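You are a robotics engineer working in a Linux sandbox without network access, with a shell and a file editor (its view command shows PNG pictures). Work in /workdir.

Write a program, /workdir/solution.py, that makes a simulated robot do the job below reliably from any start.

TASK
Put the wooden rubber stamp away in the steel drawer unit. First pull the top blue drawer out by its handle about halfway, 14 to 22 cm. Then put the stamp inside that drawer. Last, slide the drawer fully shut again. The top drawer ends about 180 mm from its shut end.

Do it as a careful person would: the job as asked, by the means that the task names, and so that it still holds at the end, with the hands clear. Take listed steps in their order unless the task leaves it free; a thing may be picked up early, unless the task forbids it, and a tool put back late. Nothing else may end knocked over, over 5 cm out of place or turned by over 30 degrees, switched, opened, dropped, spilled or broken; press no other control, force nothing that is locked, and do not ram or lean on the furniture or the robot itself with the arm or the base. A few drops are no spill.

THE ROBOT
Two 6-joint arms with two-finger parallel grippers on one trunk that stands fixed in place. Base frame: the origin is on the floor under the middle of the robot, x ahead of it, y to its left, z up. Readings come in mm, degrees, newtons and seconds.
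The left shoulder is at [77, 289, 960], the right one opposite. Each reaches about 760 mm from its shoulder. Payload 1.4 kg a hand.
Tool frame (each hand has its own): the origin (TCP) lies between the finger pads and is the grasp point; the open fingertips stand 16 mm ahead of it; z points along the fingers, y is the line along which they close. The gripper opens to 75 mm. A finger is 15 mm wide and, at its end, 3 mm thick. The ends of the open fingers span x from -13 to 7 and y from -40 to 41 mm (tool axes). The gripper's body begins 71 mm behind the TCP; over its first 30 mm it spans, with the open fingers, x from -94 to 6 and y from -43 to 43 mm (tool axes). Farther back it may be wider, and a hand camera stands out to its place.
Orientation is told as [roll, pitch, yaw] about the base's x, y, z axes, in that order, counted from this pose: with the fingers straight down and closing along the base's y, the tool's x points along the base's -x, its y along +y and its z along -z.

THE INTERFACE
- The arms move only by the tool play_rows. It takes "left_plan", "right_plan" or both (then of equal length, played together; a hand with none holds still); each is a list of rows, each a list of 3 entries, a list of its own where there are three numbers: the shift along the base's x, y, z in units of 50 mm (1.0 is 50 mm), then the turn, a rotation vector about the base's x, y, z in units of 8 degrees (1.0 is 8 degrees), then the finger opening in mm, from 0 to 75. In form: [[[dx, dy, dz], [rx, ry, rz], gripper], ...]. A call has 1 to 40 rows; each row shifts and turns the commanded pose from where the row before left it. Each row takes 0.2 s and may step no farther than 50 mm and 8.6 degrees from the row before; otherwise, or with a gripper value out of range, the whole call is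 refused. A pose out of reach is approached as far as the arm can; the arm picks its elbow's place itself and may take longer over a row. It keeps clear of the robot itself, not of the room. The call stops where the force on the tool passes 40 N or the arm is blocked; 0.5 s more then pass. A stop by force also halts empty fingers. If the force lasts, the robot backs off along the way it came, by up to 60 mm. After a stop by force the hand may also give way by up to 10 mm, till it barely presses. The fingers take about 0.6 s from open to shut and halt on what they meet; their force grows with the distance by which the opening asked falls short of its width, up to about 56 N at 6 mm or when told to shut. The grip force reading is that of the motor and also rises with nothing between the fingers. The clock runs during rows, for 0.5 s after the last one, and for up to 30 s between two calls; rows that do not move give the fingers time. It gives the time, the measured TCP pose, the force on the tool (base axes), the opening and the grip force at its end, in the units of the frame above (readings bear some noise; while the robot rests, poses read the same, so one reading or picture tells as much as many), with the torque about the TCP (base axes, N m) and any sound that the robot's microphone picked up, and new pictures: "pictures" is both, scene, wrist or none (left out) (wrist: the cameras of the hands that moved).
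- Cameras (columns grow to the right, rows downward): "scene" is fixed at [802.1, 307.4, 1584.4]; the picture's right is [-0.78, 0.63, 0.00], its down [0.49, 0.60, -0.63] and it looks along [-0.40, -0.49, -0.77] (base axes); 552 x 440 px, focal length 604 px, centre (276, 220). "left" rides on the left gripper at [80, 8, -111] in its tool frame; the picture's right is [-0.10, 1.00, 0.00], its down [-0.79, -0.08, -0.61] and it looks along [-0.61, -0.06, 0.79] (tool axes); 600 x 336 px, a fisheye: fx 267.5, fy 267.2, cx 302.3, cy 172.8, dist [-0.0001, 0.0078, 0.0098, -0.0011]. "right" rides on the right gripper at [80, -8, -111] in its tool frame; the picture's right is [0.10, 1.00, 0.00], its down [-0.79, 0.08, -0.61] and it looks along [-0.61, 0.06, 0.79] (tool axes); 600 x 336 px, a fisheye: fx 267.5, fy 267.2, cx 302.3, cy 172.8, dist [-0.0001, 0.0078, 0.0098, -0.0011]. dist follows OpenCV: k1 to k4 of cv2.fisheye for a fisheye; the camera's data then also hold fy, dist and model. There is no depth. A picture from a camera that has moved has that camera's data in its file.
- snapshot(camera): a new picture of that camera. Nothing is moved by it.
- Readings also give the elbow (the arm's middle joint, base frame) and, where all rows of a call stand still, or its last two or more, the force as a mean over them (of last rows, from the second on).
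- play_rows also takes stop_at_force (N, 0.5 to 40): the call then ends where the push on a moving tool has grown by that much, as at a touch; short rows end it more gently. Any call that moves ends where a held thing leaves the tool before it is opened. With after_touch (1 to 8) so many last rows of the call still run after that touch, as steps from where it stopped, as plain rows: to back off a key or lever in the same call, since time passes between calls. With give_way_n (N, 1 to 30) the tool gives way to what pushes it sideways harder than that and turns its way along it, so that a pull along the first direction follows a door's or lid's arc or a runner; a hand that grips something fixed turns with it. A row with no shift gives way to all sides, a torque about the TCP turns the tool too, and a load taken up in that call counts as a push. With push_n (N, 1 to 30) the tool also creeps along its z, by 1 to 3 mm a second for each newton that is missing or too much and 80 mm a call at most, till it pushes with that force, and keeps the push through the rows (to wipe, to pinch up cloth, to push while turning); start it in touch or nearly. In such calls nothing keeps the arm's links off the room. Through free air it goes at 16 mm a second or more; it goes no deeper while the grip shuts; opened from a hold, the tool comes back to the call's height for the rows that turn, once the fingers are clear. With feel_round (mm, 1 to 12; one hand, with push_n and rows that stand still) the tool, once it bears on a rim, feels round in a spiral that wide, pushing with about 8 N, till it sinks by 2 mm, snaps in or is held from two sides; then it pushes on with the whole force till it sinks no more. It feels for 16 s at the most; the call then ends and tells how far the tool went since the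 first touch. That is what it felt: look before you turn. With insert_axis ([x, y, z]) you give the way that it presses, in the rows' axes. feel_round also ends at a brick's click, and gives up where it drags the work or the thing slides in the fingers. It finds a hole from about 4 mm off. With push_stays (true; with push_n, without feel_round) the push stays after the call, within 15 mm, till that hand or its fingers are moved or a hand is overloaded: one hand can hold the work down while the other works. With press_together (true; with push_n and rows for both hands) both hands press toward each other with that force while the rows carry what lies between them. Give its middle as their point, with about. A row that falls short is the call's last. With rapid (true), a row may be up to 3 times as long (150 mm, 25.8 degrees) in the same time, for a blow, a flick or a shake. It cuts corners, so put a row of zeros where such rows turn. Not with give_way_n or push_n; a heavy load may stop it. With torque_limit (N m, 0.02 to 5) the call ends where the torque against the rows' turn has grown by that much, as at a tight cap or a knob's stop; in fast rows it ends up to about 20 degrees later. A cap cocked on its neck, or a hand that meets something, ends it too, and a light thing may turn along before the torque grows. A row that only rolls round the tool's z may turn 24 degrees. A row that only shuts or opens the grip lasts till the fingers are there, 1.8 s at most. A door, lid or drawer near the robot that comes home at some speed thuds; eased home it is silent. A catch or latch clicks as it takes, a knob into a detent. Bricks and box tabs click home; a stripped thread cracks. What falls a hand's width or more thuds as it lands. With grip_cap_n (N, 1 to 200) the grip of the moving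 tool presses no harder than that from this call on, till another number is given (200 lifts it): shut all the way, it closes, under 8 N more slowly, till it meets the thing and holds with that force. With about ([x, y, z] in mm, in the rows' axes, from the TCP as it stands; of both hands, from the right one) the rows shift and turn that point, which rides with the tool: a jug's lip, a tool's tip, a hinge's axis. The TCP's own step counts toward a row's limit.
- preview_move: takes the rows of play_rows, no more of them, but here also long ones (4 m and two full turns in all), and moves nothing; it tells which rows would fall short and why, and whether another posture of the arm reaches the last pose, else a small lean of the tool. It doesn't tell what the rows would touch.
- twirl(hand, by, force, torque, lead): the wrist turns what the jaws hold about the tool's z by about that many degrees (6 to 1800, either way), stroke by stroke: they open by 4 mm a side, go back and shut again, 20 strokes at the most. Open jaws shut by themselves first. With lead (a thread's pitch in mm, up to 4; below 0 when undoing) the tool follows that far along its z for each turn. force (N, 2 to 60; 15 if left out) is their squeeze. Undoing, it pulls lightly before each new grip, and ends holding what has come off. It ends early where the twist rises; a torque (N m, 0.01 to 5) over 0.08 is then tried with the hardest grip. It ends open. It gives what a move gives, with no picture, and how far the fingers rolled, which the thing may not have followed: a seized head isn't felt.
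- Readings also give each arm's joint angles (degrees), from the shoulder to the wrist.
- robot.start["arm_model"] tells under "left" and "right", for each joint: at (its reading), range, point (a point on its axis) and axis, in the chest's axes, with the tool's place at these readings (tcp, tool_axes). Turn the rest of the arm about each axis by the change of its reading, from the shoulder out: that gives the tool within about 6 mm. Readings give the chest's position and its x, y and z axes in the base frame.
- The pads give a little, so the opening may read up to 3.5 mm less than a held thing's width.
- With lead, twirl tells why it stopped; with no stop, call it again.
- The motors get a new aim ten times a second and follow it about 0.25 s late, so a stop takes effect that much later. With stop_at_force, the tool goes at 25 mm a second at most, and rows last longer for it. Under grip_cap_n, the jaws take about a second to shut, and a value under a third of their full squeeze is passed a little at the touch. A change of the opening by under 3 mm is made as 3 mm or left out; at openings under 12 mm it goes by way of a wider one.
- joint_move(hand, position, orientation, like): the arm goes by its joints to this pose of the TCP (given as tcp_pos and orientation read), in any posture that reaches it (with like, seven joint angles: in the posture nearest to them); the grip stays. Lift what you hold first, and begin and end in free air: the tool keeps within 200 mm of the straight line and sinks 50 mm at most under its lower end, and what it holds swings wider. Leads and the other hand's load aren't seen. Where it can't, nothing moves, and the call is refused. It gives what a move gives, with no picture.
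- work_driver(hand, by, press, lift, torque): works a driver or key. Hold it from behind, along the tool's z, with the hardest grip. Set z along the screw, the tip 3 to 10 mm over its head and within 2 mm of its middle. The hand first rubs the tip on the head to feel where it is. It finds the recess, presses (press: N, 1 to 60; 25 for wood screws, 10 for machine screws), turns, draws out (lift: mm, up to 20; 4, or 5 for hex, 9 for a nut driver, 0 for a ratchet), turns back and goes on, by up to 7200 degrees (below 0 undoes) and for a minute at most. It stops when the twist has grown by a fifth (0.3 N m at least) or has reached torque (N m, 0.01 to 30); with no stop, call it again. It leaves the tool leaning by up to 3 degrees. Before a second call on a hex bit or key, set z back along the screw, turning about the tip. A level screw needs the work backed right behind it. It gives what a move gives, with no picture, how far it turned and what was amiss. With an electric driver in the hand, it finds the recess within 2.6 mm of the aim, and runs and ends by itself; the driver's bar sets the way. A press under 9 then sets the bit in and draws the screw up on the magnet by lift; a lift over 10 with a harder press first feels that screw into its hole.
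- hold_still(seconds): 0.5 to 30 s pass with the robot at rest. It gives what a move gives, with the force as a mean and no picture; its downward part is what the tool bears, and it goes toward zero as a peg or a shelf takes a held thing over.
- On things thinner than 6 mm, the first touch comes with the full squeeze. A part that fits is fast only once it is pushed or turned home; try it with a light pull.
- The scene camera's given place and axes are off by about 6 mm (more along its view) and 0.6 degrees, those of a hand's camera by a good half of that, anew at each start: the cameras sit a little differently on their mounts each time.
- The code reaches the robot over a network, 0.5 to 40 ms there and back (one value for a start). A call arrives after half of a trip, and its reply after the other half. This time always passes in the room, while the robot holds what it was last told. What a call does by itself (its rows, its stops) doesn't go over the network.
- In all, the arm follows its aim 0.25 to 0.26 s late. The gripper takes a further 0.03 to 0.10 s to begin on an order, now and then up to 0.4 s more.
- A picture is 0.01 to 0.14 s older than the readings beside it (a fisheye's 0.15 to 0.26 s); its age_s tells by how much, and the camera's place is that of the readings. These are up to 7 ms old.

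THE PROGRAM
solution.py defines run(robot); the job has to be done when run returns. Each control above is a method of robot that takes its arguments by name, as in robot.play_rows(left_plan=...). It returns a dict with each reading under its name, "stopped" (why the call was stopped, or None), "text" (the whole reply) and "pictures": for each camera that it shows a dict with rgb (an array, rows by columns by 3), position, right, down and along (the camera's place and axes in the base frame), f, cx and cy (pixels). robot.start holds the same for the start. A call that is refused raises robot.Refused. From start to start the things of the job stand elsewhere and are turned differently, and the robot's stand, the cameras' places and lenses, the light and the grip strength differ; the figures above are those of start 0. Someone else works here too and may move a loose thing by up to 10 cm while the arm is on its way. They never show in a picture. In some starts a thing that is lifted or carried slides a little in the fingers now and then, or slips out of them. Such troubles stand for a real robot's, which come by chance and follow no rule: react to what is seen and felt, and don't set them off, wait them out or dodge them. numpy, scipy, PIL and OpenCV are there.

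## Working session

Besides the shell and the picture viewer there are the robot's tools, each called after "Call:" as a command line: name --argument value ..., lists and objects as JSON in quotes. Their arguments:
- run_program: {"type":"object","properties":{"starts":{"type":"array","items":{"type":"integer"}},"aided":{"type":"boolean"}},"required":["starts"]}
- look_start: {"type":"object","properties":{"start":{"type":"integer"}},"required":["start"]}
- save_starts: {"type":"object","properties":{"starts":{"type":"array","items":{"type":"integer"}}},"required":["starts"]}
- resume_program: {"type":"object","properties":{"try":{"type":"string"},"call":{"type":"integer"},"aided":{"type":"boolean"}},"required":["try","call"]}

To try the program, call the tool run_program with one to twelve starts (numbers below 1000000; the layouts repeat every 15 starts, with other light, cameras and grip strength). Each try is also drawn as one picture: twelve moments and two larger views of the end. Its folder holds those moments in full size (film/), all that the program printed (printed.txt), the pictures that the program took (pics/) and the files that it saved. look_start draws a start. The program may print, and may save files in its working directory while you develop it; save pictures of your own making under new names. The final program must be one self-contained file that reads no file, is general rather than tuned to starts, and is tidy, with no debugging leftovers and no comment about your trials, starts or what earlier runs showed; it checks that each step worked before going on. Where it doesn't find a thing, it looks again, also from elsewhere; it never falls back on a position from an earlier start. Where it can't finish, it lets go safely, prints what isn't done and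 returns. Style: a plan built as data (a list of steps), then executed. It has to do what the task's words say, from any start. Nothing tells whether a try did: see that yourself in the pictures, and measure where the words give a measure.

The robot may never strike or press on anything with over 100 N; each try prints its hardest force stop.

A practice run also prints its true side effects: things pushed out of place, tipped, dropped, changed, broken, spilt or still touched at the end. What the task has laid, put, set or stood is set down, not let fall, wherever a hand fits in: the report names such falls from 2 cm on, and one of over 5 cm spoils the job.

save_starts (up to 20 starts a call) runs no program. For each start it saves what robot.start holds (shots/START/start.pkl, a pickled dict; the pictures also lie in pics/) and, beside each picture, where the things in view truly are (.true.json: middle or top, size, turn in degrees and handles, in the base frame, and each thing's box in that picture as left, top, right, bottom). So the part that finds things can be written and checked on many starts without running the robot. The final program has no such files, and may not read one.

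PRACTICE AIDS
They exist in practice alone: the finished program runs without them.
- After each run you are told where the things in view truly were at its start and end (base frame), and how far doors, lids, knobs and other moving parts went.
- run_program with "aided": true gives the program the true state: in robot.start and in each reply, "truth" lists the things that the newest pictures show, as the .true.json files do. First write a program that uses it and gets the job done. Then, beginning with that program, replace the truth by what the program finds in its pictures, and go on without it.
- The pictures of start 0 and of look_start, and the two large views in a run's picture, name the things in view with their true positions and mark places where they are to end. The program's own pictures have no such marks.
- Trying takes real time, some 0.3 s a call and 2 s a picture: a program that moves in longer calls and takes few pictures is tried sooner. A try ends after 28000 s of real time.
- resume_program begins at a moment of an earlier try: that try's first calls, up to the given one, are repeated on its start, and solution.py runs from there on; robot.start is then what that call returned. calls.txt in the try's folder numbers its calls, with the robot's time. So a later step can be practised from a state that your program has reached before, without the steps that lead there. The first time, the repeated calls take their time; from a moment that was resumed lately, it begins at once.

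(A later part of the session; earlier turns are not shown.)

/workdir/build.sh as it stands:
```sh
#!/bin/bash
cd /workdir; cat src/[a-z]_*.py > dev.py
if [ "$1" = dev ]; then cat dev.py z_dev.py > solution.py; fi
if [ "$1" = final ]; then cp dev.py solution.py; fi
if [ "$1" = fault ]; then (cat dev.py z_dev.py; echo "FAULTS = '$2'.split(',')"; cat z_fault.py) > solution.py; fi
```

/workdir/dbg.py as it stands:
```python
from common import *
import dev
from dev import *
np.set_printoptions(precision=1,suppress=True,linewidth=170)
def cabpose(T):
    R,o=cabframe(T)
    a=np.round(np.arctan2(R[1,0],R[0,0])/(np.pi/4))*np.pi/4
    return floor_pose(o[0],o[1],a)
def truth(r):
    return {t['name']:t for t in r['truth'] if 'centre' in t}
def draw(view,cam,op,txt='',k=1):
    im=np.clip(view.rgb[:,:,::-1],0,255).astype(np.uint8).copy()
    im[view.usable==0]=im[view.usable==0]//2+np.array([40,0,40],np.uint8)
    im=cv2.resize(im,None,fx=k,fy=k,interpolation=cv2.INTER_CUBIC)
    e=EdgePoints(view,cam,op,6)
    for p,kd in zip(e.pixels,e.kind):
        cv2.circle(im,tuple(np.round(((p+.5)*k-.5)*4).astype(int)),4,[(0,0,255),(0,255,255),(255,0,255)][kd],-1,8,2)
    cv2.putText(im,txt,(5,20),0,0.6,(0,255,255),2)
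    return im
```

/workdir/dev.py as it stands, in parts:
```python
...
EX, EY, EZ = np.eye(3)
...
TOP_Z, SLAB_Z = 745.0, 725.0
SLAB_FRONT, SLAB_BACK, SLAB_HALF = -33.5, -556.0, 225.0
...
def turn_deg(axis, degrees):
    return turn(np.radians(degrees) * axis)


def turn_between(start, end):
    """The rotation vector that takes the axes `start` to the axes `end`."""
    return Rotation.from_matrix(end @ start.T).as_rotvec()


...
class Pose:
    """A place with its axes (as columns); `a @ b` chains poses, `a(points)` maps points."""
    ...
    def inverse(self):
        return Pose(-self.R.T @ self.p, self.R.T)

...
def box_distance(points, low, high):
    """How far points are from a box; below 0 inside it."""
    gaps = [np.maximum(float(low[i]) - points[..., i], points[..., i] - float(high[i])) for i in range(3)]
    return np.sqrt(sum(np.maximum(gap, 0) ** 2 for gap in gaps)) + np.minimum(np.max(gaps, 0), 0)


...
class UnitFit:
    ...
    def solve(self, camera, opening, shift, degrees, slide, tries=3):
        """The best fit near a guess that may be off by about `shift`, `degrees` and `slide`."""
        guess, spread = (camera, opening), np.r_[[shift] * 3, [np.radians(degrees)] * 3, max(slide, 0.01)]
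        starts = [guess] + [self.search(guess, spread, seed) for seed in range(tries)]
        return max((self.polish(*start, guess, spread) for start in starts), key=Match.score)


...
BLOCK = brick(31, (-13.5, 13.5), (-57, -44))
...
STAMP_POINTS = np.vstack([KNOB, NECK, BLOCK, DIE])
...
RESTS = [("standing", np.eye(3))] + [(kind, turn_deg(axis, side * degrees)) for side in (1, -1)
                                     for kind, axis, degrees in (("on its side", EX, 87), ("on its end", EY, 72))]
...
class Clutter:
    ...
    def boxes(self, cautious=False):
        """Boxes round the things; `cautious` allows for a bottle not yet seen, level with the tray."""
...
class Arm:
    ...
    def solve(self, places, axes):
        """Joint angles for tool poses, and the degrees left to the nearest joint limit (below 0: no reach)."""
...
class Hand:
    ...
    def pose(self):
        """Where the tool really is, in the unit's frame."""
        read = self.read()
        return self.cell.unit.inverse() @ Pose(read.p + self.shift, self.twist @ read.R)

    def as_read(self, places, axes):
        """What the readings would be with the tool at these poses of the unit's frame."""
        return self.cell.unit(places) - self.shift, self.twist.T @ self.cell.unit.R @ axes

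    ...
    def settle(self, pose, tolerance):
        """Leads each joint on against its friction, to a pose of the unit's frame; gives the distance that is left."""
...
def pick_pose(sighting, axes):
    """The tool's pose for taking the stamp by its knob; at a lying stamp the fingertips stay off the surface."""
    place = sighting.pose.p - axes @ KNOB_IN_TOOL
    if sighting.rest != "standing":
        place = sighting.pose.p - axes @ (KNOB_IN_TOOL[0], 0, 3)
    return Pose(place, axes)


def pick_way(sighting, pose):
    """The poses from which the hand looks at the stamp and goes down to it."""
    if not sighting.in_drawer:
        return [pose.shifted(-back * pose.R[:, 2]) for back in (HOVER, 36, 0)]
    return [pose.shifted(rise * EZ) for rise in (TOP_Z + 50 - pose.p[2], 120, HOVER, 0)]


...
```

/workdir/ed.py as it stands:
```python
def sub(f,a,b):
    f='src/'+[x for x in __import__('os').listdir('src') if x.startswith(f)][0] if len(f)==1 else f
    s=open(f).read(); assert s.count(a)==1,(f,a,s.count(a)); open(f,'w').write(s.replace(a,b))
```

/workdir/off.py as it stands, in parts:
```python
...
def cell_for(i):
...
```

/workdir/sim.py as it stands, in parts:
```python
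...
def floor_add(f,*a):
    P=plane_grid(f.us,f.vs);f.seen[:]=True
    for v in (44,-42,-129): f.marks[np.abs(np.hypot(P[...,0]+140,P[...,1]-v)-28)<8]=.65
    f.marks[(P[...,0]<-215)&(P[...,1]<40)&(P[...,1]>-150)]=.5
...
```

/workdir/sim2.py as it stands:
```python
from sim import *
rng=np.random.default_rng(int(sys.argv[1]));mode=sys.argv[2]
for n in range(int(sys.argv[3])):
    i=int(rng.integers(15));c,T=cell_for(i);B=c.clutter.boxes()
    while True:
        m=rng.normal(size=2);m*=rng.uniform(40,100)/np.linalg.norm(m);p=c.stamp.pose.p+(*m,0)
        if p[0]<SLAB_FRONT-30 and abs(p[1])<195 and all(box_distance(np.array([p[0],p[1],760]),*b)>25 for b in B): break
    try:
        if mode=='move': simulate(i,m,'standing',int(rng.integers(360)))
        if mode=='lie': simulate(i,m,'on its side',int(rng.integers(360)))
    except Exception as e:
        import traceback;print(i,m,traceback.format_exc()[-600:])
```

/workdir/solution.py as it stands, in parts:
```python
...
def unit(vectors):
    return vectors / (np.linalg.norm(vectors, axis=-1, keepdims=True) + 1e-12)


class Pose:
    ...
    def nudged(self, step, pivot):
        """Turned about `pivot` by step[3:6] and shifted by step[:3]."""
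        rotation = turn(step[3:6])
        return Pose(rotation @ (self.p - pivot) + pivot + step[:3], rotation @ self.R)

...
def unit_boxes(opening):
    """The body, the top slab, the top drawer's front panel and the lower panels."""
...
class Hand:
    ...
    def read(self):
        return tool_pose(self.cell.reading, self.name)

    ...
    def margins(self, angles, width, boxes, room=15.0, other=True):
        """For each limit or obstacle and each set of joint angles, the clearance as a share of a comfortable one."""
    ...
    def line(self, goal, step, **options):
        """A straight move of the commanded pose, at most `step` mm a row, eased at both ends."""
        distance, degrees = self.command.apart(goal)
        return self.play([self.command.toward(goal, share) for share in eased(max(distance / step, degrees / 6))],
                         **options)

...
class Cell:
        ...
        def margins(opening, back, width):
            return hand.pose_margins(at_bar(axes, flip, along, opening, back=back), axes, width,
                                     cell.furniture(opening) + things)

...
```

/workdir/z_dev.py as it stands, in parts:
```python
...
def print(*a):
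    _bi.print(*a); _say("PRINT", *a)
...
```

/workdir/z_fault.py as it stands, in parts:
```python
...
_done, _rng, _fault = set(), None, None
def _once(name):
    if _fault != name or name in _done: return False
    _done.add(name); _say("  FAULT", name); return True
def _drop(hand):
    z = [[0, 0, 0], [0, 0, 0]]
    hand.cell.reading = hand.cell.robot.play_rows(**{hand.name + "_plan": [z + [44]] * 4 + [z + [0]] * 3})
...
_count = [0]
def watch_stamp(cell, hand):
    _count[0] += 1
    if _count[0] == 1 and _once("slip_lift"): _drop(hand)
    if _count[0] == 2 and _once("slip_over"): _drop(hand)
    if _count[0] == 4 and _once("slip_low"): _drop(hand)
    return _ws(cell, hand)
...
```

```bash
cd /workdir && cat lk.py off.py; grep LOOK runs/027_start9/trace.txt | sed -n 5,16p; OMP_NUM_THREADS=1 python lk.py 027_start9:53,63,68,71
```

```text
from dbg import *
import sys
def getlog(run): return pickle.load(open(f'runs/{run}/log.pkl','rb'))
def view_at(L,k):
    j=k
    while L[j][0]=='snapshot': j-=1
    return View({**L[j][2],'pictures':L[k][2]['pictures']},L[k][1]['camera'])
def show(run,ks,wood=False):
    L,E=getlog(run);ims=[]
    for k in ks:
        v=view_at(L,k);e=[e for e in E if e[0]=='look' and e[1]==k]
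        if e:
            e=e[0];cam=Pose(e[3],e[4]);im=draw(v,cam,e[5],f'{run} {k}')
            for s in E:
                if s[0]=='stamp' and s[1]==k and s[3] is not None:
                    for part in (KNOB,NECK,BLOCK,LABEL):
                        cv2.polylines(im,[cv2.convexHull(v.pixels(cam,Pose(*s[3])(part)).astype(np.int32))],True,(0,255,0),1)
        else: im=np.clip(v.rgb[:,:,::-1],0,255).astype(np.uint8)
        ims.append(im)
        if wood: ims.append(cv2.cvtColor((wood_share(v)*255).astype(np.uint8),cv2.COLOR_GRAY2BGR))
    return ims
if __name__=='__main__':
    ims=[]
    for a in sys.argv[1:]:
        run,ks=a.split(':');w=ks.endswith('w');ims+=show(run,map(int,ks.rstrip('w').split(',')),w)
    cv2.imwrite('t.png',mont(ims,2 if len(ims)<=8 else 3))
from dbg import *
import os,time,copy
class FakeRobot:
    class Refused(Exception): pass
    def __init__(s,start): s.start=start
    def snapshot(s,camera): return s.start
_fu=dev.find_unit
def cell_for(i):
    s,T=load(i);c=Cell(FakeRobot(s));f=f'cache/{i}.pkl';os.makedirs('cache',exist_ok=True)
    def fu(views):
        if not os.path.exists(f):
            r=_fu(views);pickle.dump(((r[0].p,r[0].R),[(v.name,k.p,k.R,w) for v,k,w in r[1]]),open(f,'wb'))
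        a,b=pickle.load(open(f,'rb'));V={v.name:v for v in views}
        return Pose(*a),[(V[n],Pose(p,R),w) for n,p,R,w in b]
    dev.find_unit=fu;dev.find_stamp=find_stamp;survey(c);return c,T
  LOOK 28 True n41 s0.81 m0.00 op 180.4 true 182.1 shift [1.4 3.1 3.5] twist [1.6 0.  0.7] 0.8s
  LOOK 33 True n42 s0.82 m0.39 op 180.4 true 182.1 shift [0.5 3.7 2.2] twist [ 1.6 -0.2  0.8] 0.5s
  LOOK 36 True n50 s0.91 m0.68 op 180.4 true 182.1 shift [0.3 4.  2.9] twist [ 1.3 -0.6  0.7] 0.5s
  LOOK 41 True n53 s0.82 m0.71 op 180.4 true 182.1 shift [-0.7  4.7  2.3] twist [ 1.3 -0.5  0.7] 0.8s
  LOOK 45 True n57 s0.85 m0.79 op 180.4 true 182.1 shift [-0.4  4.1  1.9] twist [ 1.2 -0.6  0.7] 0.5s
  LOOK 48 True n82 s0.80 m0.82 op 183.3 true 182.1 shift [-10.5  -2.3   8.6] twist [1.4 1.9 0.9] 0.9s
  LOOK 53 True n38 s0.74 m0.00 op 183.3 true 182.1 shift [-14.3  -2.4   6.4] twist [ 3.1  0.4 -0.1] 0.9s
  LOOK 56 True n38 s0.72 m0.00 op 183.3 true 182.1 shift [-15.2  -2.6   6.6] twist [ 3.1  0.3 -0.1] 0.5s
  LOOK 59 True n115 s0.82 m0.79 op 181.1 true 182.1 shift [-3.5  3.3  2.9] twist [2.1 2.3 0.6] 1.1s
  LOOK 63 True n29 s0.64 m0.00 op 181.1 true 182.1 shift [-6.6  0.8  3.4] twist [ 2.6  0.9 -0.9] 0.8s
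  LOOK 68 True n26 s0.61 m0.00 op 181.1 true 182.1 shift [-5.5 -0.1  1.8] twist [ 2.7 -0.6  0.9] 0.4s
  LOOK 71 False n10 s0.40 m0.00 op 181.1 true 182.1 shift [-5.5 -0.1  1.8] twist [ 2.7 -0.6  0.9] 0.4s
```

View /workdir/t.png

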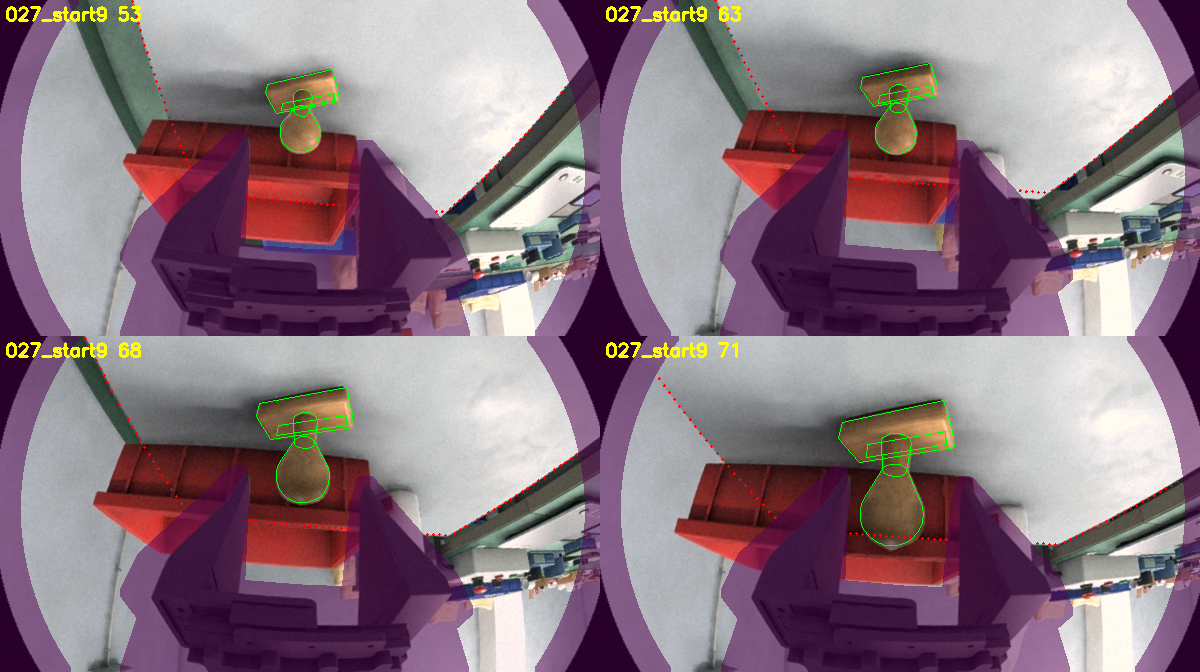

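```bash
cd /workdir && python - <<'E'
from ed import sub
sub('j','''def plan_pick(cell, sighting):
''','''def block_margin(sighting, pose):
    """The margin between the stamp's block and the fingers, whose backs slope up towards the tool's -x."""
    x, _, z = (pose.inverse() @ sighting.pose)(BLOCK).T
    return np.maximum(x - 10, (z - 17 + 0.9 * np.maximum(-13 - x, 0)) / 1.35).min() / 10


def plan_pick(cell, sighting):
''')
sub('j','''        roll = hand.arm.solve(*hand.as_read(places[:, -1], axes))[0][:, 5]
        cost = 0.006 * abs(sway) + 0.012 * abs(lean) + 0.06 * np.abs(roll) + 0.1 * (hand is not cell.worker)
''','''        least = np.minimum(least, [block_margin(sighting, way[-1]) for way in ways])
        roll = hand.arm.solve(*hand.as_read(places[:, -1], axes))[0][:, 5]
        cost = 0.006 * abs(sway) + 0.012 * abs(lean) + 0.06 * np.abs(roll) + 0.1 * (hand is not cell.worker)
        for earlier in cell.tried_axes:
            cost += 0.15 * (np.linalg.norm(turn_between(earlier, axes), axis=1) < np.radians(25))
''')
sub('i','''        self.cramped = None     # the hand whose last pull ended at the robot's stand
''','''        self.cramped = None     # the hand whose last pull ended at the robot's stand
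        self.tried_axes = []    # the tool's axes in earlier reaches for the stamp
''')
sub('k','''            return None
        hand.settle(pick_way(cell.stamp, pick_pose(cell.stamp, axes))[stage], 4.0)
''','''            return None
        cell.tried_axes.append(axes)
        hand.settle(pick_way(cell.stamp, pick_pose(cell.stamp, axes))[stage], 4.0)
''')
E
./build.sh dev; awk 'length>120' dev.py; export OMP_NUM_THREADS=1; (timeout 500 python sim2.py 1 lie 20 > o1.txt 2>&1 &) ; timeout 500 python sim.py 0 1 2 3 4 5 6 7 8 9 10 11 12 13 14 2>&1 | grep -v push > o2.txt; sleep 60; cat o2.txt; cut -c1-250 o1.txt
```

```text
0 [0 0] standing None OK op 179 t 109 cpu 7 [ 27. 130. 607.] {}
1 [0 0] standing None OK op 180 t 108 cpu 10 [ 44. 120. 607.] {('open', 'unit'): (8, (2, 29, [191.0, -0.0, 628.0])), ('shut', 'unit'): (6, (2, 49, [186.0, 1.0, 627.0]))}
2 [0 0] standing None OK op 179 t 106 cpu 7 [ 43. 130. 607.] {('shut', 'stand'): (15, 'left')}
3 [0 0] standing None OK op 179 t 106 cpu 6 [ 43. 130. 607.] {('shut', 'unit'): (10, (2, 45, [185.0, -35.0, 627.0]))}
4 [0 0] standing None OK op 179 t 103 cpu 5 [ 43. -70. 607.] {}
5 [0 0] standing None OK op 179 t 111 cpu 4 [ 43. 130. 607.] {('shut', 'unit'): (10, (2, 49, [185.0, -35.0, 627.0]))}
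6 [0 0] standing None OK op 160 t 115 cpu 10 [ 34. 130. 607.] {('open', 'unit'): (2, (2, 37, [171.0, 4.0, 655.0])), ('shut', 'unit'): (-9, (2, 32, [114.0, 0.0, 705.0]))}
7 [0 0] standing None OK op 179 t 106 cpu 7 [ 43. 130. 607.] {}
8 [0 0] standing None OK op 179 t 107 cpu 6 [  43. -130.  607.] {}
9 [0 0] standing None OK op 179 t 109 cpu 9 [ 59. 130. 607.] {}
10 [0 0] standing None OK op 179 t 107 cpu 9 [ 43. 130. 607.] {('shut', 'stand'): (11, 'right')}
11 [0 0] standing None OK op 179 t 101 cpu 6 [ 43. -70. 607.] {}
12 [0 0] standing None OK op 179 t 115 cpu 4 [ 43. 130. 607.] {('open', 'unit'): (9, (2, 42, [-2.0, 1.0, 630.0])), ('shut', 'unit'): (10, (2, 33, [185.0, -34.0, 627.0]))}
13 [0 0] standing None OK op 180 t 104 cpu 8 [ 28. 130. 607.] {('open', 'unit'): (9, (2, 42, [191.0, 0.0, 628.0])), ('shut', 'unit'): (8, (2, 49, [185.0, 0.0, 627.0]))}
14 [0 0] standing None OK op 179 t 106 cpu 7 [ 59. 120. 607.] {}
7 [35. 22.] on its side 184 OK op 179 t 104 cpu 6 [ 47.  56. 561.] {}
12 [-30.  37.] on its side 271 OK op 179 t 118 cpu 4 [ 50.  57. 561.] {('open', 'unit'): (9, (2, 42, [-2.0, 2.0, 630.0])), ('shut', 'unit'): (10, (2, 33, [185.0, -34.0, 627.0]))}
5 [-81. -27.] on its side 145 OK op 179 t 112 cpu 4 [ 46.   6. 561.] {('stow', 'things'): (14, (0, 43, [-245.0, -10.0, 763.0])), ('shut', 'unit'): (10, (2, 49, [185.0, -35.0, 627.0]))}
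0 [77. 60.] on its side 100 OK op 179 t 109 cpu 7 [ 38.  64. 561.] {}
1 [-19. -46.] on its side 260 OK op 180 t 106 cpu 9 [ 33.  94. 561.] {('open', 'unit'): (8, (2, 29, [191.0, -0.0, 628.0])), ('stow', 'unit'): (11, (1, 30, [34.0, 90.0, 638.0])), ('shut', 'unit'): (6, (2, 37, [186.0, 34.0, 627.0]))}
stow: neither hand can take the stamp to the drawer
4 [-4. 77.] on its side 349 FAIL stow op 179 t 27 cpu 1 [-122.   42.  761.] {}
6 [-13. -42.] on its side 279 OK op 160 t 118 cpu 8 [ 42. 105. 561.] {('open', 'unit'): (2, (2, 37, [171.0, 4.0, 655.0])), ('stow', 'unit'): (7, (1, 17, [42.0, 101.0, 562.0])), ('shut', 'unit'): (-9, (2, 32, [114.0, 0.0, 705.0]))}
6 [-49. -27.] on its side 230 OK op 160 t 116 cpu 8 [ 33.  87. 561.] {('open', 'unit'): (2, (2, 37, [171.0, 4.0, 655.0])), ('stow', 'unit'): (8, (1, 44, [-149.0, 91.0, 763.0])), ('shut', 'unit'): (-9, (2, 32, [114.0, 0.0, 705.0]))}
5 [-61.  59.] on its side 302 OK op 179 t 111 cpu 4 [ 38.   3. 561.] {('shut', 'unit'): (10, (2, 49, [185.0, -35.0, 627.0]))}
0 [48. 73.] on its side 53 OK op 179 t 111 cpu 7 [ 37.  56. 561.] {}
13 [ 37. -25.] on its side 68 OK op 180 t 109 cpu 5 [ 45. 132. 561.] {('open', 'unit'): (9, (2, 42, [191.0, 0.0, 628.0])), ('shut', 'unit'): (8, (2, 33, [186.0, 0.0, 627.0]))}
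3 [68. -1.] on its side 307 OK op 179 t 108 cpu 6 [ 46. -86. 561.] {('shut', 'unit'): (10, (2, 45, [185.0, -35.0, 627.0]))}
9 [16. 82.] on its side 98 OK op 179 t 108 cpu 8 [ 50.  35. 561.] {}
shut: neither hand reaches the open drawer's handle
6 [ 31. -72.] on its side 300 OK op 160 t 68 cpu 6 [ 43. 104. 561.] {('open', 'unit'): (2, (2, 37, [171.0, 4.0, 655.0])), ('stow', 'unit'): (10, (1, 17, [44.0, 99.0, 562.0]))}
12 [-68.  11.] on its side 289 OK op 179 t 117 cpu 4 [ 43. -89. 561.] {('open', 'unit'): (9, (2, 42, [-2.0, 2.0, 630.0])), ('shut', 'unit'): (10, (2, 33, [185.0, -34.0, 627.0]))}
5 [-30.  28.] on its side 322 OK op 179 t 112 cpu 4 [ 41.   4. 561.] {('shut', 'unit'): (10, (2, 49, [185.0, -35.0, 627.0]))}
7 [-21. -91.] on its side 242 OK op 179 t 109 cpu 7 [ 31.  89. 561.] {}
1 [51. 13.] on its side 237 OK op 180 t 104 cpu 8 [ 56.  89. 561.] {('open', 'unit'): (8, (2, 29, [191.0, -0.0, 628.0])), ('shut', 'unit'): (6, (2, 37, [186.0, 34.0, 627.0]))}
13 [40. 30.] on its side 299 OK op 180 t 104 cpu 4 [ 40. -87. 561.] {('open', 'unit'): (9, (2, 42, [191.0, 0.0, 628.0])), ('shut', 'unit'): (8, (2, 49, [185.0, 0.0, 627.0]))}
2 [35. 37.] on its side 135 OK op 179 t 107 cpu 8 [ 34.  87. 561.] {('shut', 'stand'): (15, 'left')}
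```

```bash
cd /workdir && python - <<'E'
from ed import sub
sub('j','''        least = np.minimum(least, [block_margin(sighting, way[-1]) for way in ways])
''','''        if not standing:
            least = np.minimum(least, [block_margin(sighting, way[-1]) for way in ways])
''')
E
./build.sh dev; cat > q41.py <<'E'
from sim import *
rng=np.random.default_rng(0)
for i in map(int,sys.argv[2:]):
    c,T=cell_for(i);B=c.clutter.boxes();c.opening=160. if i==6 else 180.;floor_add(c.floor);st=c.stamp;out=''
    for h in c.hands: h.shift=np.zeros(3);h.twist=np.eye(3)
    for n in range(14):
        rest=sys.argv[1].replace('_',' ');R=turn_deg(EZ,rng.uniform(0,360))@dict(RESTS)[rest]
        while True:
            m=rng.normal(size=2)*25;p=st.pose.p+(*m,0);p[2]=TOP_Z-(STAMP_POINTS@R.T)[:,2].min();P=Pose(p,R)(STAMP_POINTS)
            if P[:,0].max()<SLAB_FRONT and abs(P[:,1]).max()<220 and all(box_distance(P,*b).min()>-10 for b in B): break
        try: dev.plan_pick(c,st._replace(pose=Pose(p,R),rest=rest));out+='.'
        except Failure: out+='X'
    print(i,st.pose.p.round(),out,flush=True)
E
export OMP_NUM_THREADS=1; (timeout 500 python q41.py on_its_side 0 1 2 3 4 5 6 7 > o1.txt 2>&1 &) ; timeout 500 python q41.py on_its_side 8 9 10 11 12 13 14 > o2.txt 2>&1; sleep 15; cat o1.txt o2.txt
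```

```text
0 [-150. -107.  807.] ..............
1 [-142.  103.  806.] ..............
2 [-295.  -21.  806.] ..............
3 [-244.  166.  807.] ..............
4 [-118.  -35.  807.] ..............
5 [-167.   13.  806.] ..............
6 [-103.  121.  807.] ..............
7 [-127.   57.  807.] ..............
8 [-242. -107.  807.] ..............
9 [-292.   79.  807.] ............X.
10 [-52.  82. 807.] ..............
11 [-162.   -2.  807.] ..............
12 [-82. 105. 807.] ..............
13 [-169.   29.  807.] ............X.
14 [-218.  -62.  807.] ..............
```

```bash
cd /workdir && python - <<'E'
s=open('z_fault.py').read()
s=s.replace('''    if _count[0] == 2 and''','''    if _count[0] == 1 and _once("topple"):
        back = hand.command; axis = (hand.pose() @ hand.held).R[:, 0] @ cell.unit.R.T
        ways = [back.nudged(np.r_[0, 0, 8, np.radians(a) * axis], back.p) for a in (28, -28)]
        way = max(ways, key=lambda w: min(hand.margins(hand.arm.solve(w.p, w.R)[0], 44, unit_boxes(cell.opening) + cell.clutter.boxes()).min(), 1) + _rng.uniform(0, .1))
        hand.line(way, 10); _drop(hand); hand.line(back, 10)
    if _count[0] == 2 and''')
open('z_fault.py','w').write(s)
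E
./build.sh fault topple,topple,topple,slip_over; python -m py_compile solution.py && echo ok
```

```text
ok
```

Call:
run_program --starts '[15,16,17,18,19,20,21,22,23,26,27,28]' --aided true

```text
start 15: the program ran to its end; ended at 348 s after 271 calls; force stops 0; side effects: none; picture: runs/028_start15/film.png
truly, at the start (base frame, mm): top drawer middle [528.0, -203.0, 593.0], slid to 0.0 (shut 0.0, open 360.0); rubber stamp middle [583.0, -106.0, 784.0], turned -62.0 degrees; red reject tray middle [678.0, -411.0, 780.0], turned -135.0 degrees
truly, at the end (base frame, mm): top drawer middle [399.0, -73.0, 593.0], slid to 183.0 (shut 0.0, open 360.0); rubber stamp middle [565.0, -39.0, 761.0], turned -70.0 degrees; top drawer top [450.0, -125.0, 545.0], turned -135.0 degrees; red reject tray middle [678.0, -411.0, 780.0], turned -135.0 degrees
truly, parts that move: top drawer slides from 0 (shut) to 360 (open) mm: 0 at the start, 0 to 183 on the way, 183 at the end; middle drawer slides from 0 (shut) to 360 (open) mm: 0 at the start, 0 to 0 on the way, 0 at the end; spray bottle trigger turns from 0 (shut) to 20 (open) degrees: -0 at the start, -0 to -0 on the way, -0 at the end; kitchen scale tare button slides from 0 (shut) to 2 (open) mm: -0 at the start, -0 to -0 on the way, -0 at the end
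fault: topple
put the stamp in the drawer: the stamp slipped from the fingers
put the stamp in the drawer: the stamp couldn't be gripped
put the stamp in the drawer: the right hand didn't get there (it fell short)
put the stamp in the drawer: the stamp couldn't be gripped
put the stamp in the drawer: the right hand didn't get there (it fell short)
put the stamp in the drawer: the stamp couldn't be gripped
Not done: put the stamp in the drawer; slide the drawer shut.

start 16: the program ran to its end; ended at 215 s after 136 calls; force stops 0; side effects: none; picture: runs/028_start16/film.png
truly, at the start (base frame, mm): top drawer middle [617.0, 30.0, 593.0], slid to 0.0 (shut 0.0, open 360.0); rubber stamp middle [584.0, -84.0, 784.0], turned 114.0 degrees; spray bottle trigger middle [737.0, 205.0, 970.0], turned to -0.0 degrees (shut 0.0, open 20.0)
truly, at the end (base frame, mm): top drawer middle [617.0, 30.0, 593.0], slid to -0.0 (shut 0.0, open 360.0)
truly, parts that move: top drawer slides from 0 (shut) to 360 (open) mm: 0 at the start, 0 to 177 on the way, -0 at the end; spray bottle trigger turns from 0 (shut) to 20 (open) degrees: -0 at the start, -0 to -0 on the way, -0 at the end; middle drawer slides from 0 (shut) to 360 (open) mm: 0 at the start, 0 to 0 on the way, 0 at the end
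fault: topple
put the stamp in the drawer: the stamp slipped from the fingers
The stamp is in the top drawer, and the drawer is shut.

start 17: the program ran to its end; ended at 212 s after 129 calls; force stops 0; side effects: none; picture: runs/028_start17/film.png
truly, at the start (base frame, mm): top drawer middle [556.0, 104.0, 593.0], slid to 0.0 (shut 0.0, open 360.0); rubber stamp middle [621.0, 198.0, 784.0], turned -60.0 degrees; kitchen scale tare button middle [416.0, 480.0, 769.0], slid to -0.0 (shut 0.0, open 2.0); spray bottle trigger middle [623.0, 418.0, 970.0], turned to -0.0 degrees (shut 0.0, open 20.0); spray bottle middle [649.0, 444.0, 880.0], turned 45.0 degrees; kitchen scale middle [438.0, 580.0, 759.0], turned -45.0 degrees; red reject tray middle [765.0, 313.0, 780.0], turned -45.0 degrees
truly, at the end (base frame, mm): top drawer middle [556.0, 104.0, 593.0], slid to -0.0 (shut 0.0, open 360.0); kitchen scale middle [438.0, 580.0, 759.0], turned -45.0 degrees; spray bottle trigger middle [623.0, 418.0, 970.0], turned to -0.0 degrees (shut 0.0, open 20.0); ink pad middle [321.0, 711.0, 758.0], turned -45.0 degrees; spray bottle middle [649.0, 444.0, 880.0], turned 45.0 degrees
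truly, parts that move: top drawer slides from 0 (shut) to 360 (open) mm: 0 at the start, 0 to 180.6 on the way, -0 at the end; kitchen scale tare button slides from 0 (shut) to 2 (open) mm: -0 at the start, -0 to -0 on the way, -0 at the end; spray bottle trigger turns from 0 (shut) to 20 (open) degrees: -0 at the start, -0 to -0 on the way, -0 at the end; belt stop button slides from 0 (shut) to 4 (open) mm: -0 at the start, -0 to -0 on the way, -0 at the end; belt start button slides from 0 (shut) to 4 (open) mm: -0 at the start, -0 to -0 on the way, -0 at the end; belt speed dial turns from 0 (shut) to 180 (open) degrees: 0 at the start, 0 to 0 on the way, 0 at the end; middle drawer slides from 0 (shut) to 360 (open) mm: 0 at the start, 0 to 0 on the way, 0 at the end
fault: topple
put the stamp in the drawer: the stamp slipped from the fingers
The stamp is in the top drawer, and the drawer is shut.

start 18: the program ran to its end; ended at 134 s after 68 calls; force stops 0; side effects: stamp was dropped, not set down; rubber stamp was let fall 18 cm into its place; picture: runs/028_start18/film.png
truly, at the start (base frame, mm): top drawer middle [528.0, -203.0, 593.0], slid to 0.0 (shut 0.0, open 360.0); rubber stamp middle [456.0, -364.0, 784.0], turned 73.0 degrees; red reject tray middle [612.0, -477.0, 780.0], turned -135.0 degrees; spray bottle trigger middle [717.0, -334.0, 970.0], turned to -0.0 degrees (shut 0.0, open 20.0)
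truly, at the end (base frame, mm): top drawer middle [528.0, -203.0, 593.0], slid to -0.0 (shut 0.0, open 360.0); rubber stamp middle [417.0, -287.0, 584.0], turned 70.0 degrees; red reject tray middle [612.0, -477.0, 780.0], turned -135.0 degrees; spray bottle trigger middle [717.0, -334.0, 970.0], turned to -0.0 degrees (shut 0.0, open 20.0)
truly, parts that move: top drawer slides from 0 (shut) to 360 (open) mm: 0 at the start, 0 to 178.7 on the way, -0 at the end; spray bottle trigger turns from 0 (shut) to 20 (open) degrees: -0 at the start, -0 to -0 on the way, -0 at the end; middle drawer slides from 0 (shut) to 360 (open) mm: 0 at the start, 0 to 0 on the way, 0 at the end
fault: slip_over
put the stamp in the drawer: the stamp slipped from the fingers
The stamp is in the top drawer, and the drawer is shut.

start 19: the program ran to its end; ended at 180 s after 101 calls; force stops 0; side effects: none; picture: runs/028_start19/film.png
truly, at the start (base frame, mm): top drawer middle [280.0, -417.0, 593.0], slid to 0.0 (shut 0.0, open 360.0); rubber stamp middle [316.0, -353.0, 784.0], turned -91.0 degrees; spray bottle trigger middle [372.0, -643.0, 970.0], turned to -0.0 degrees (shut 0.0, open 20.0); spray bottle middle [372.0, -679.0, 880.0], turned -90.0 degrees; red reject tray middle [197.0, -670.0, 780.0], turned -180.0 degrees
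truly, at the end (base frame, mm): top drawer middle [280.0, -417.0, 593.0], slid to -0.0 (shut 0.0, open 360.0); rubber stamp middle [322.0, -376.0, 593.0], turned -59.0 degrees; spray bottle trigger middle [372.0, -643.0, 970.0], turned to -0.0 degrees (shut 0.0, open 20.0); spray bottle middle [372.0, -679.0, 880.0], turned -90.0 degrees; red reject tray middle [197.0, -670.0, 780.0], turned -180.0 degrees
truly, parts that move: top drawer slides from 0 (shut) to 360 (open) mm: 0 at the start, 0 to 182.3 on the way, -0 at the end; spray bottle trigger turns from 0 (shut) to 20 (open) degrees: -0 at the start, -0 to -0 on the way, -0 at the end; middle drawer slides from 0 (shut) to 360 (open) mm: 0 at the start, 0 to 0 on the way, 0 at the end
fault: topple
put the stamp in the drawer: the stamp slipped from the fingers
The stamp is in the top drawer, and the drawer is shut.

start 20: the program ran to its end; ended at 143 s after 72 calls; force stops 0; side effects: stamp was dropped, not set down; rubber stamp was let fall 20 cm into its place; picture: runs/028_start20/film.png
truly, at the start (base frame, mm): top drawer middle [528.0, -61.0, 593.0], slid to 0.0 (shut 0.0, open 360.0); rubber stamp middle [501.0, -57.0, 784.0], turned 165.0 degrees; red reject tray middle [684.0, -217.0, 780.0], turned -135.0 degrees; spray bottle trigger middle [788.0, -74.0, 970.0], turned to -0.0 degrees (shut 0.0, open 20.0)
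truly, at the end (base frame, mm): top drawer middle [528.0, -61.0, 593.0], slid to -0.0 (shut 0.0, open 360.0)
truly, parts that move: top drawer slides from 0 (shut) to 360 (open) mm: 0 at the start, 0 to 179.5 on the way, -0 at the end; spray bottle trigger turns from 0 (shut) to 20 (open) degrees: -0 at the start, -0 to -0 on the way, -0 at the end; middle drawer slides from 0 (shut) to 360 (open) mm: 0 at the start, 0 to 0 on the way, 0 at the end; kitchen scale tare button slides from 0 (shut) to 2 (open) mm: -0 at the start, -0 to -0 on the way, -0 at the end
fault: slip_over
put the stamp in the drawer: the stamp slipped from the fingers
The stamp is in the top drawer, and the drawer is shut.

start 21: the program ran to its end; ended at 162 s after 88 calls; force stops 0; side effects: stamp was dropped, not set down; rubber stamp was let fall 22 cm into its place; picture: runs/028_start21/film.png
truly, at the start (base frame, mm): top drawer middle [567.0, 80.0, 593.0], slid to 0.0 (shut 0.0, open 360.0); rubber stamp middle [491.0, -40.0, 784.0], turned 155.0 degrees; spray bottle trigger middle [693.0, 255.0, 970.0], turned to -0.0 degrees (shut 0.0, open 20.0); spray bottle middle [730.0, 255.0, 880.0], turned 0.0 degrees; red reject tray middle [720.0, 80.0, 780.0], turned -90.0 degrees; kitchen scale tare button middle [734.0, 445.0, 769.0], slid to -0.0 (shut 0.0, open 2.0)
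truly, at the end (base frame, mm): top drawer middle [567.0, 80.0, 593.0], slid to -0.0 (shut 0.0, open 360.0); spray bottle trigger middle [693.0, 255.0, 970.0], turned to -0.0 degrees (shut 0.0, open 20.0)
truly, parts that move: top drawer slides from 0 (shut) to 360 (open) mm: 0 at the start, 0 to 161.6 on the way, -0 at the end; spray bottle trigger turns from 0 (shut) to 20 (open) degrees: -0 at the start, -0 to -0 on the way, -0 at the end; kitchen scale tare button slides from 0 (shut) to 2 (open) mm: -0 at the start, -0 to -0 on the way, -0 at the end; middle drawer slides from 0 (shut) to 360 (open) mm: 0 at the start, 0 to 0 on the way, 0 at the end
fault: slip_over
put the stamp in the drawer: the stamp slipped from the fingers
The stamp is in the top drawer, and the drawer is shut.

start 22: the program ran to its end; ended at 189 s after 107 calls; force stops 0; side effects: spare ring was dropped, not set down; picture: runs/028_start22/film.png
truly, at the start (base frame, mm): top drawer middle [563.0, -167.0, 593.0], slid to 0.0 (shut 0.0, open 360.0); rubber stamp middle [485.0, -170.0, 784.0], turned 28.0 degrees
truly, at the end (base frame, mm): top drawer middle [563.0, -167.0, 593.0], slid to -0.0 (shut 0.0, open 360.0); rubber stamp middle [467.0, -219.0, 584.0], turned -23.0 degrees
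truly, parts that move: top drawer slides from 0 (shut) to 360 (open) mm: 0 at the start, 0 to 182.2 on the way, -0 at the end; middle drawer slides from 0 (shut) to 360 (open) mm: 0 at the start, 0 to 0 on the way, 0 at the end; spray bottle trigger turns from 0 (shut) to 20 (open) degrees: -0 at the start, -0 to -0 on the way, -0 at the end
fault: topple
put the stamp in the drawer: the stamp slipped from the fingers
The stamp is in the top drawer, and the drawer is shut.

start 23: the program ran to its end; ended at 188 s after 111 calls; force stops 0; side effects: none; picture: runs/028_start23/film.png
truly, at the start (base frame, mm): top drawer middle [528.0, -203.0, 593.0], slid to 0.0 (shut 0.0, open 360.0); rubber stamp middle [619.0, -179.0, 784.0], turned 143.0 degrees
truly, at the end (base frame, mm): top drawer middle [528.0, -203.0, 593.0], slid to -0.0 (shut 0.0, open 360.0); rubber stamp middle [507.0, -168.0, 596.0], turned 168.0 degrees
truly, parts that move: top drawer slides from 0 (shut) to 360 (open) mm: 0 at the start, 0 to 181.1 on the way, -0 at the end; middle drawer slides from 0 (shut) to 360 (open) mm: 0 at the start, 0 to 0 on the way, 0 at the end; spray bottle trigger turns from 0 (shut) to 20 (open) degrees: -0 at the start, -0 to -0 on the way, -0 at the end; kitchen scale tare button slides from 0 (shut) to 2 (open) mm: -0 at the start, -0 to -0 on the way, -0 at the end
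fault: topple
put the stamp in the drawer: the stamp slipped from the fingers
The stamp is in the top drawer, and the drawer is shut.

start 26: the program ran to its end; ended at 121 s after 64 calls; force stops 0; side effects: stamp was dropped, not set down; rubber stamp was let fall 22 cm into its place; picture: runs/028_start26/film.png
truly, at the start (base frame, mm): top drawer middle [280.0, -467.0, 593.0], slid to 0.0 (shut 0.0, open 360.0); rubber stamp middle [282.0, -448.0, 784.0], turned -4.0 degrees; red reject tray middle [280.0, -638.0, 780.0], turned -180.0 degrees; spray bottle trigger middle [455.0, -612.0, 970.0], turned to -0.0 degrees (shut 0.0, open 20.0); spray bottle middle [455.0, -648.0, 880.0], turned -90.0 degrees
truly, at the end (base frame, mm): top drawer middle [280.0, -467.0, 593.0], slid to -0.0 (shut 0.0, open 360.0); rubber stamp middle [355.0, -419.0, 596.0], turned 27.0 degrees; spray bottle trigger middle [455.0, -612.0, 970.0], turned to -0.0 degrees (shut 0.0, open 20.0); spray bottle middle [455.0, -648.0, 880.0], turned -90.0 degrees; red reject tray middle [280.0, -638.0, 780.0], turned -180.0 degrees
truly, parts that move: top drawer slides from 0 (shut) to 360 (open) mm: 0 at the start, 0 to 183.6 on the way, -0 at the end; spray bottle trigger turns from 0 (shut) to 20 (open) degrees: -0 at the start, -0 to -0 on the way, -0 at the end; middle drawer slides from 0 (shut) to 360 (open) mm: 0 at the start, 0 to 0 on the way, 0 at the end
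fault: slip_over
put the stamp in the drawer: the stamp slipped from the fingers
The stamp is in the top drawer, and the drawer is shut.

start 27: the program ran to its end; ended at 213 s after 122 calls; force stops 0; side effects: none; picture: runs/028_start27/film.png
truly, at the start (base frame, mm): top drawer middle [493.0, -167.0, 593.0], slid to 0.0 (shut 0.0, open 360.0); rubber stamp middle [349.0, -171.0, 784.0], turned -17.0 degrees; spray bottle trigger middle [711.0, -269.0, 970.0], turned to -0.0 degrees (shut 0.0, open 20.0); red reject tray middle [607.0, -412.0, 780.0], turned -135.0 degrees; spray bottle middle [737.0, -295.0, 880.0], turned -45.0 degrees
truly, at the end (base frame, mm): top drawer middle [493.0, -167.0, 593.0], slid to -0.0 (shut 0.0, open 360.0); rubber stamp middle [369.0, -230.0, 584.0], turned 71.0 degrees; red reject tray middle [607.0, -412.0, 780.0], turned -135.0 degrees; spray bottle trigger middle [711.0, -269.0, 970.0], turned to -0.0 degrees (shut 0.0, open 20.0)
truly, parts that move: top drawer slides from 0 (shut) to 360 (open) mm: 0 at the start, 0 to 182.2 on the way, -0 at the end; spray bottle trigger turns from 0 (shut) to 20 (open) degrees: -0 at the start, -0 to -0 on the way, -0 at the end; middle drawer slides from 0 (shut) to 360 (open) mm: 0 at the start, 0 to 0 on the way, 0 at the end
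fault: topple
put the stamp in the drawer: the stamp slipped from the fingers
The stamp is in the top drawer, and the drawer is shut.

start 28: the program ran to its end; ended at 201 s after 117 calls; force stops 0; side effects: none; picture: runs/028_start28/film.png
truly, at the start (base frame, mm): top drawer middle [617.0, -70.0, 593.0], slid to 0.0 (shut 0.0, open 360.0); rubber stamp middle [621.0, -100.0, 784.0], turned -95.0 degrees
truly, at the end (base frame, mm): top drawer middle [617.0, -70.0, 593.0], slid to -0.0 (shut 0.0, open 360.0)
truly, parts that move: top drawer slides from 0 (shut) to 360 (open) mm: 0 at the start, 0 to 181.6 on the way, -0 at the end; middle drawer slides from 0 (shut) to 360 (open) mm: 0 at the start, 0 to 0 on the way, 0 at the end; spray bottle trigger turns from 0 (shut) to 20 (open) degrees: -0 at the start, -0 to -0 on the way, -0 at the end; kitchen scale tare button slides from 0 (shut) to 2 (open) mm: -0 at the start, -0 to -0 on the way, -0 at the end
fault: topple
put the stamp in the drawer: the stamp slipped from the fingers
The stamp is in the top drawer, and the drawer is shut.
```

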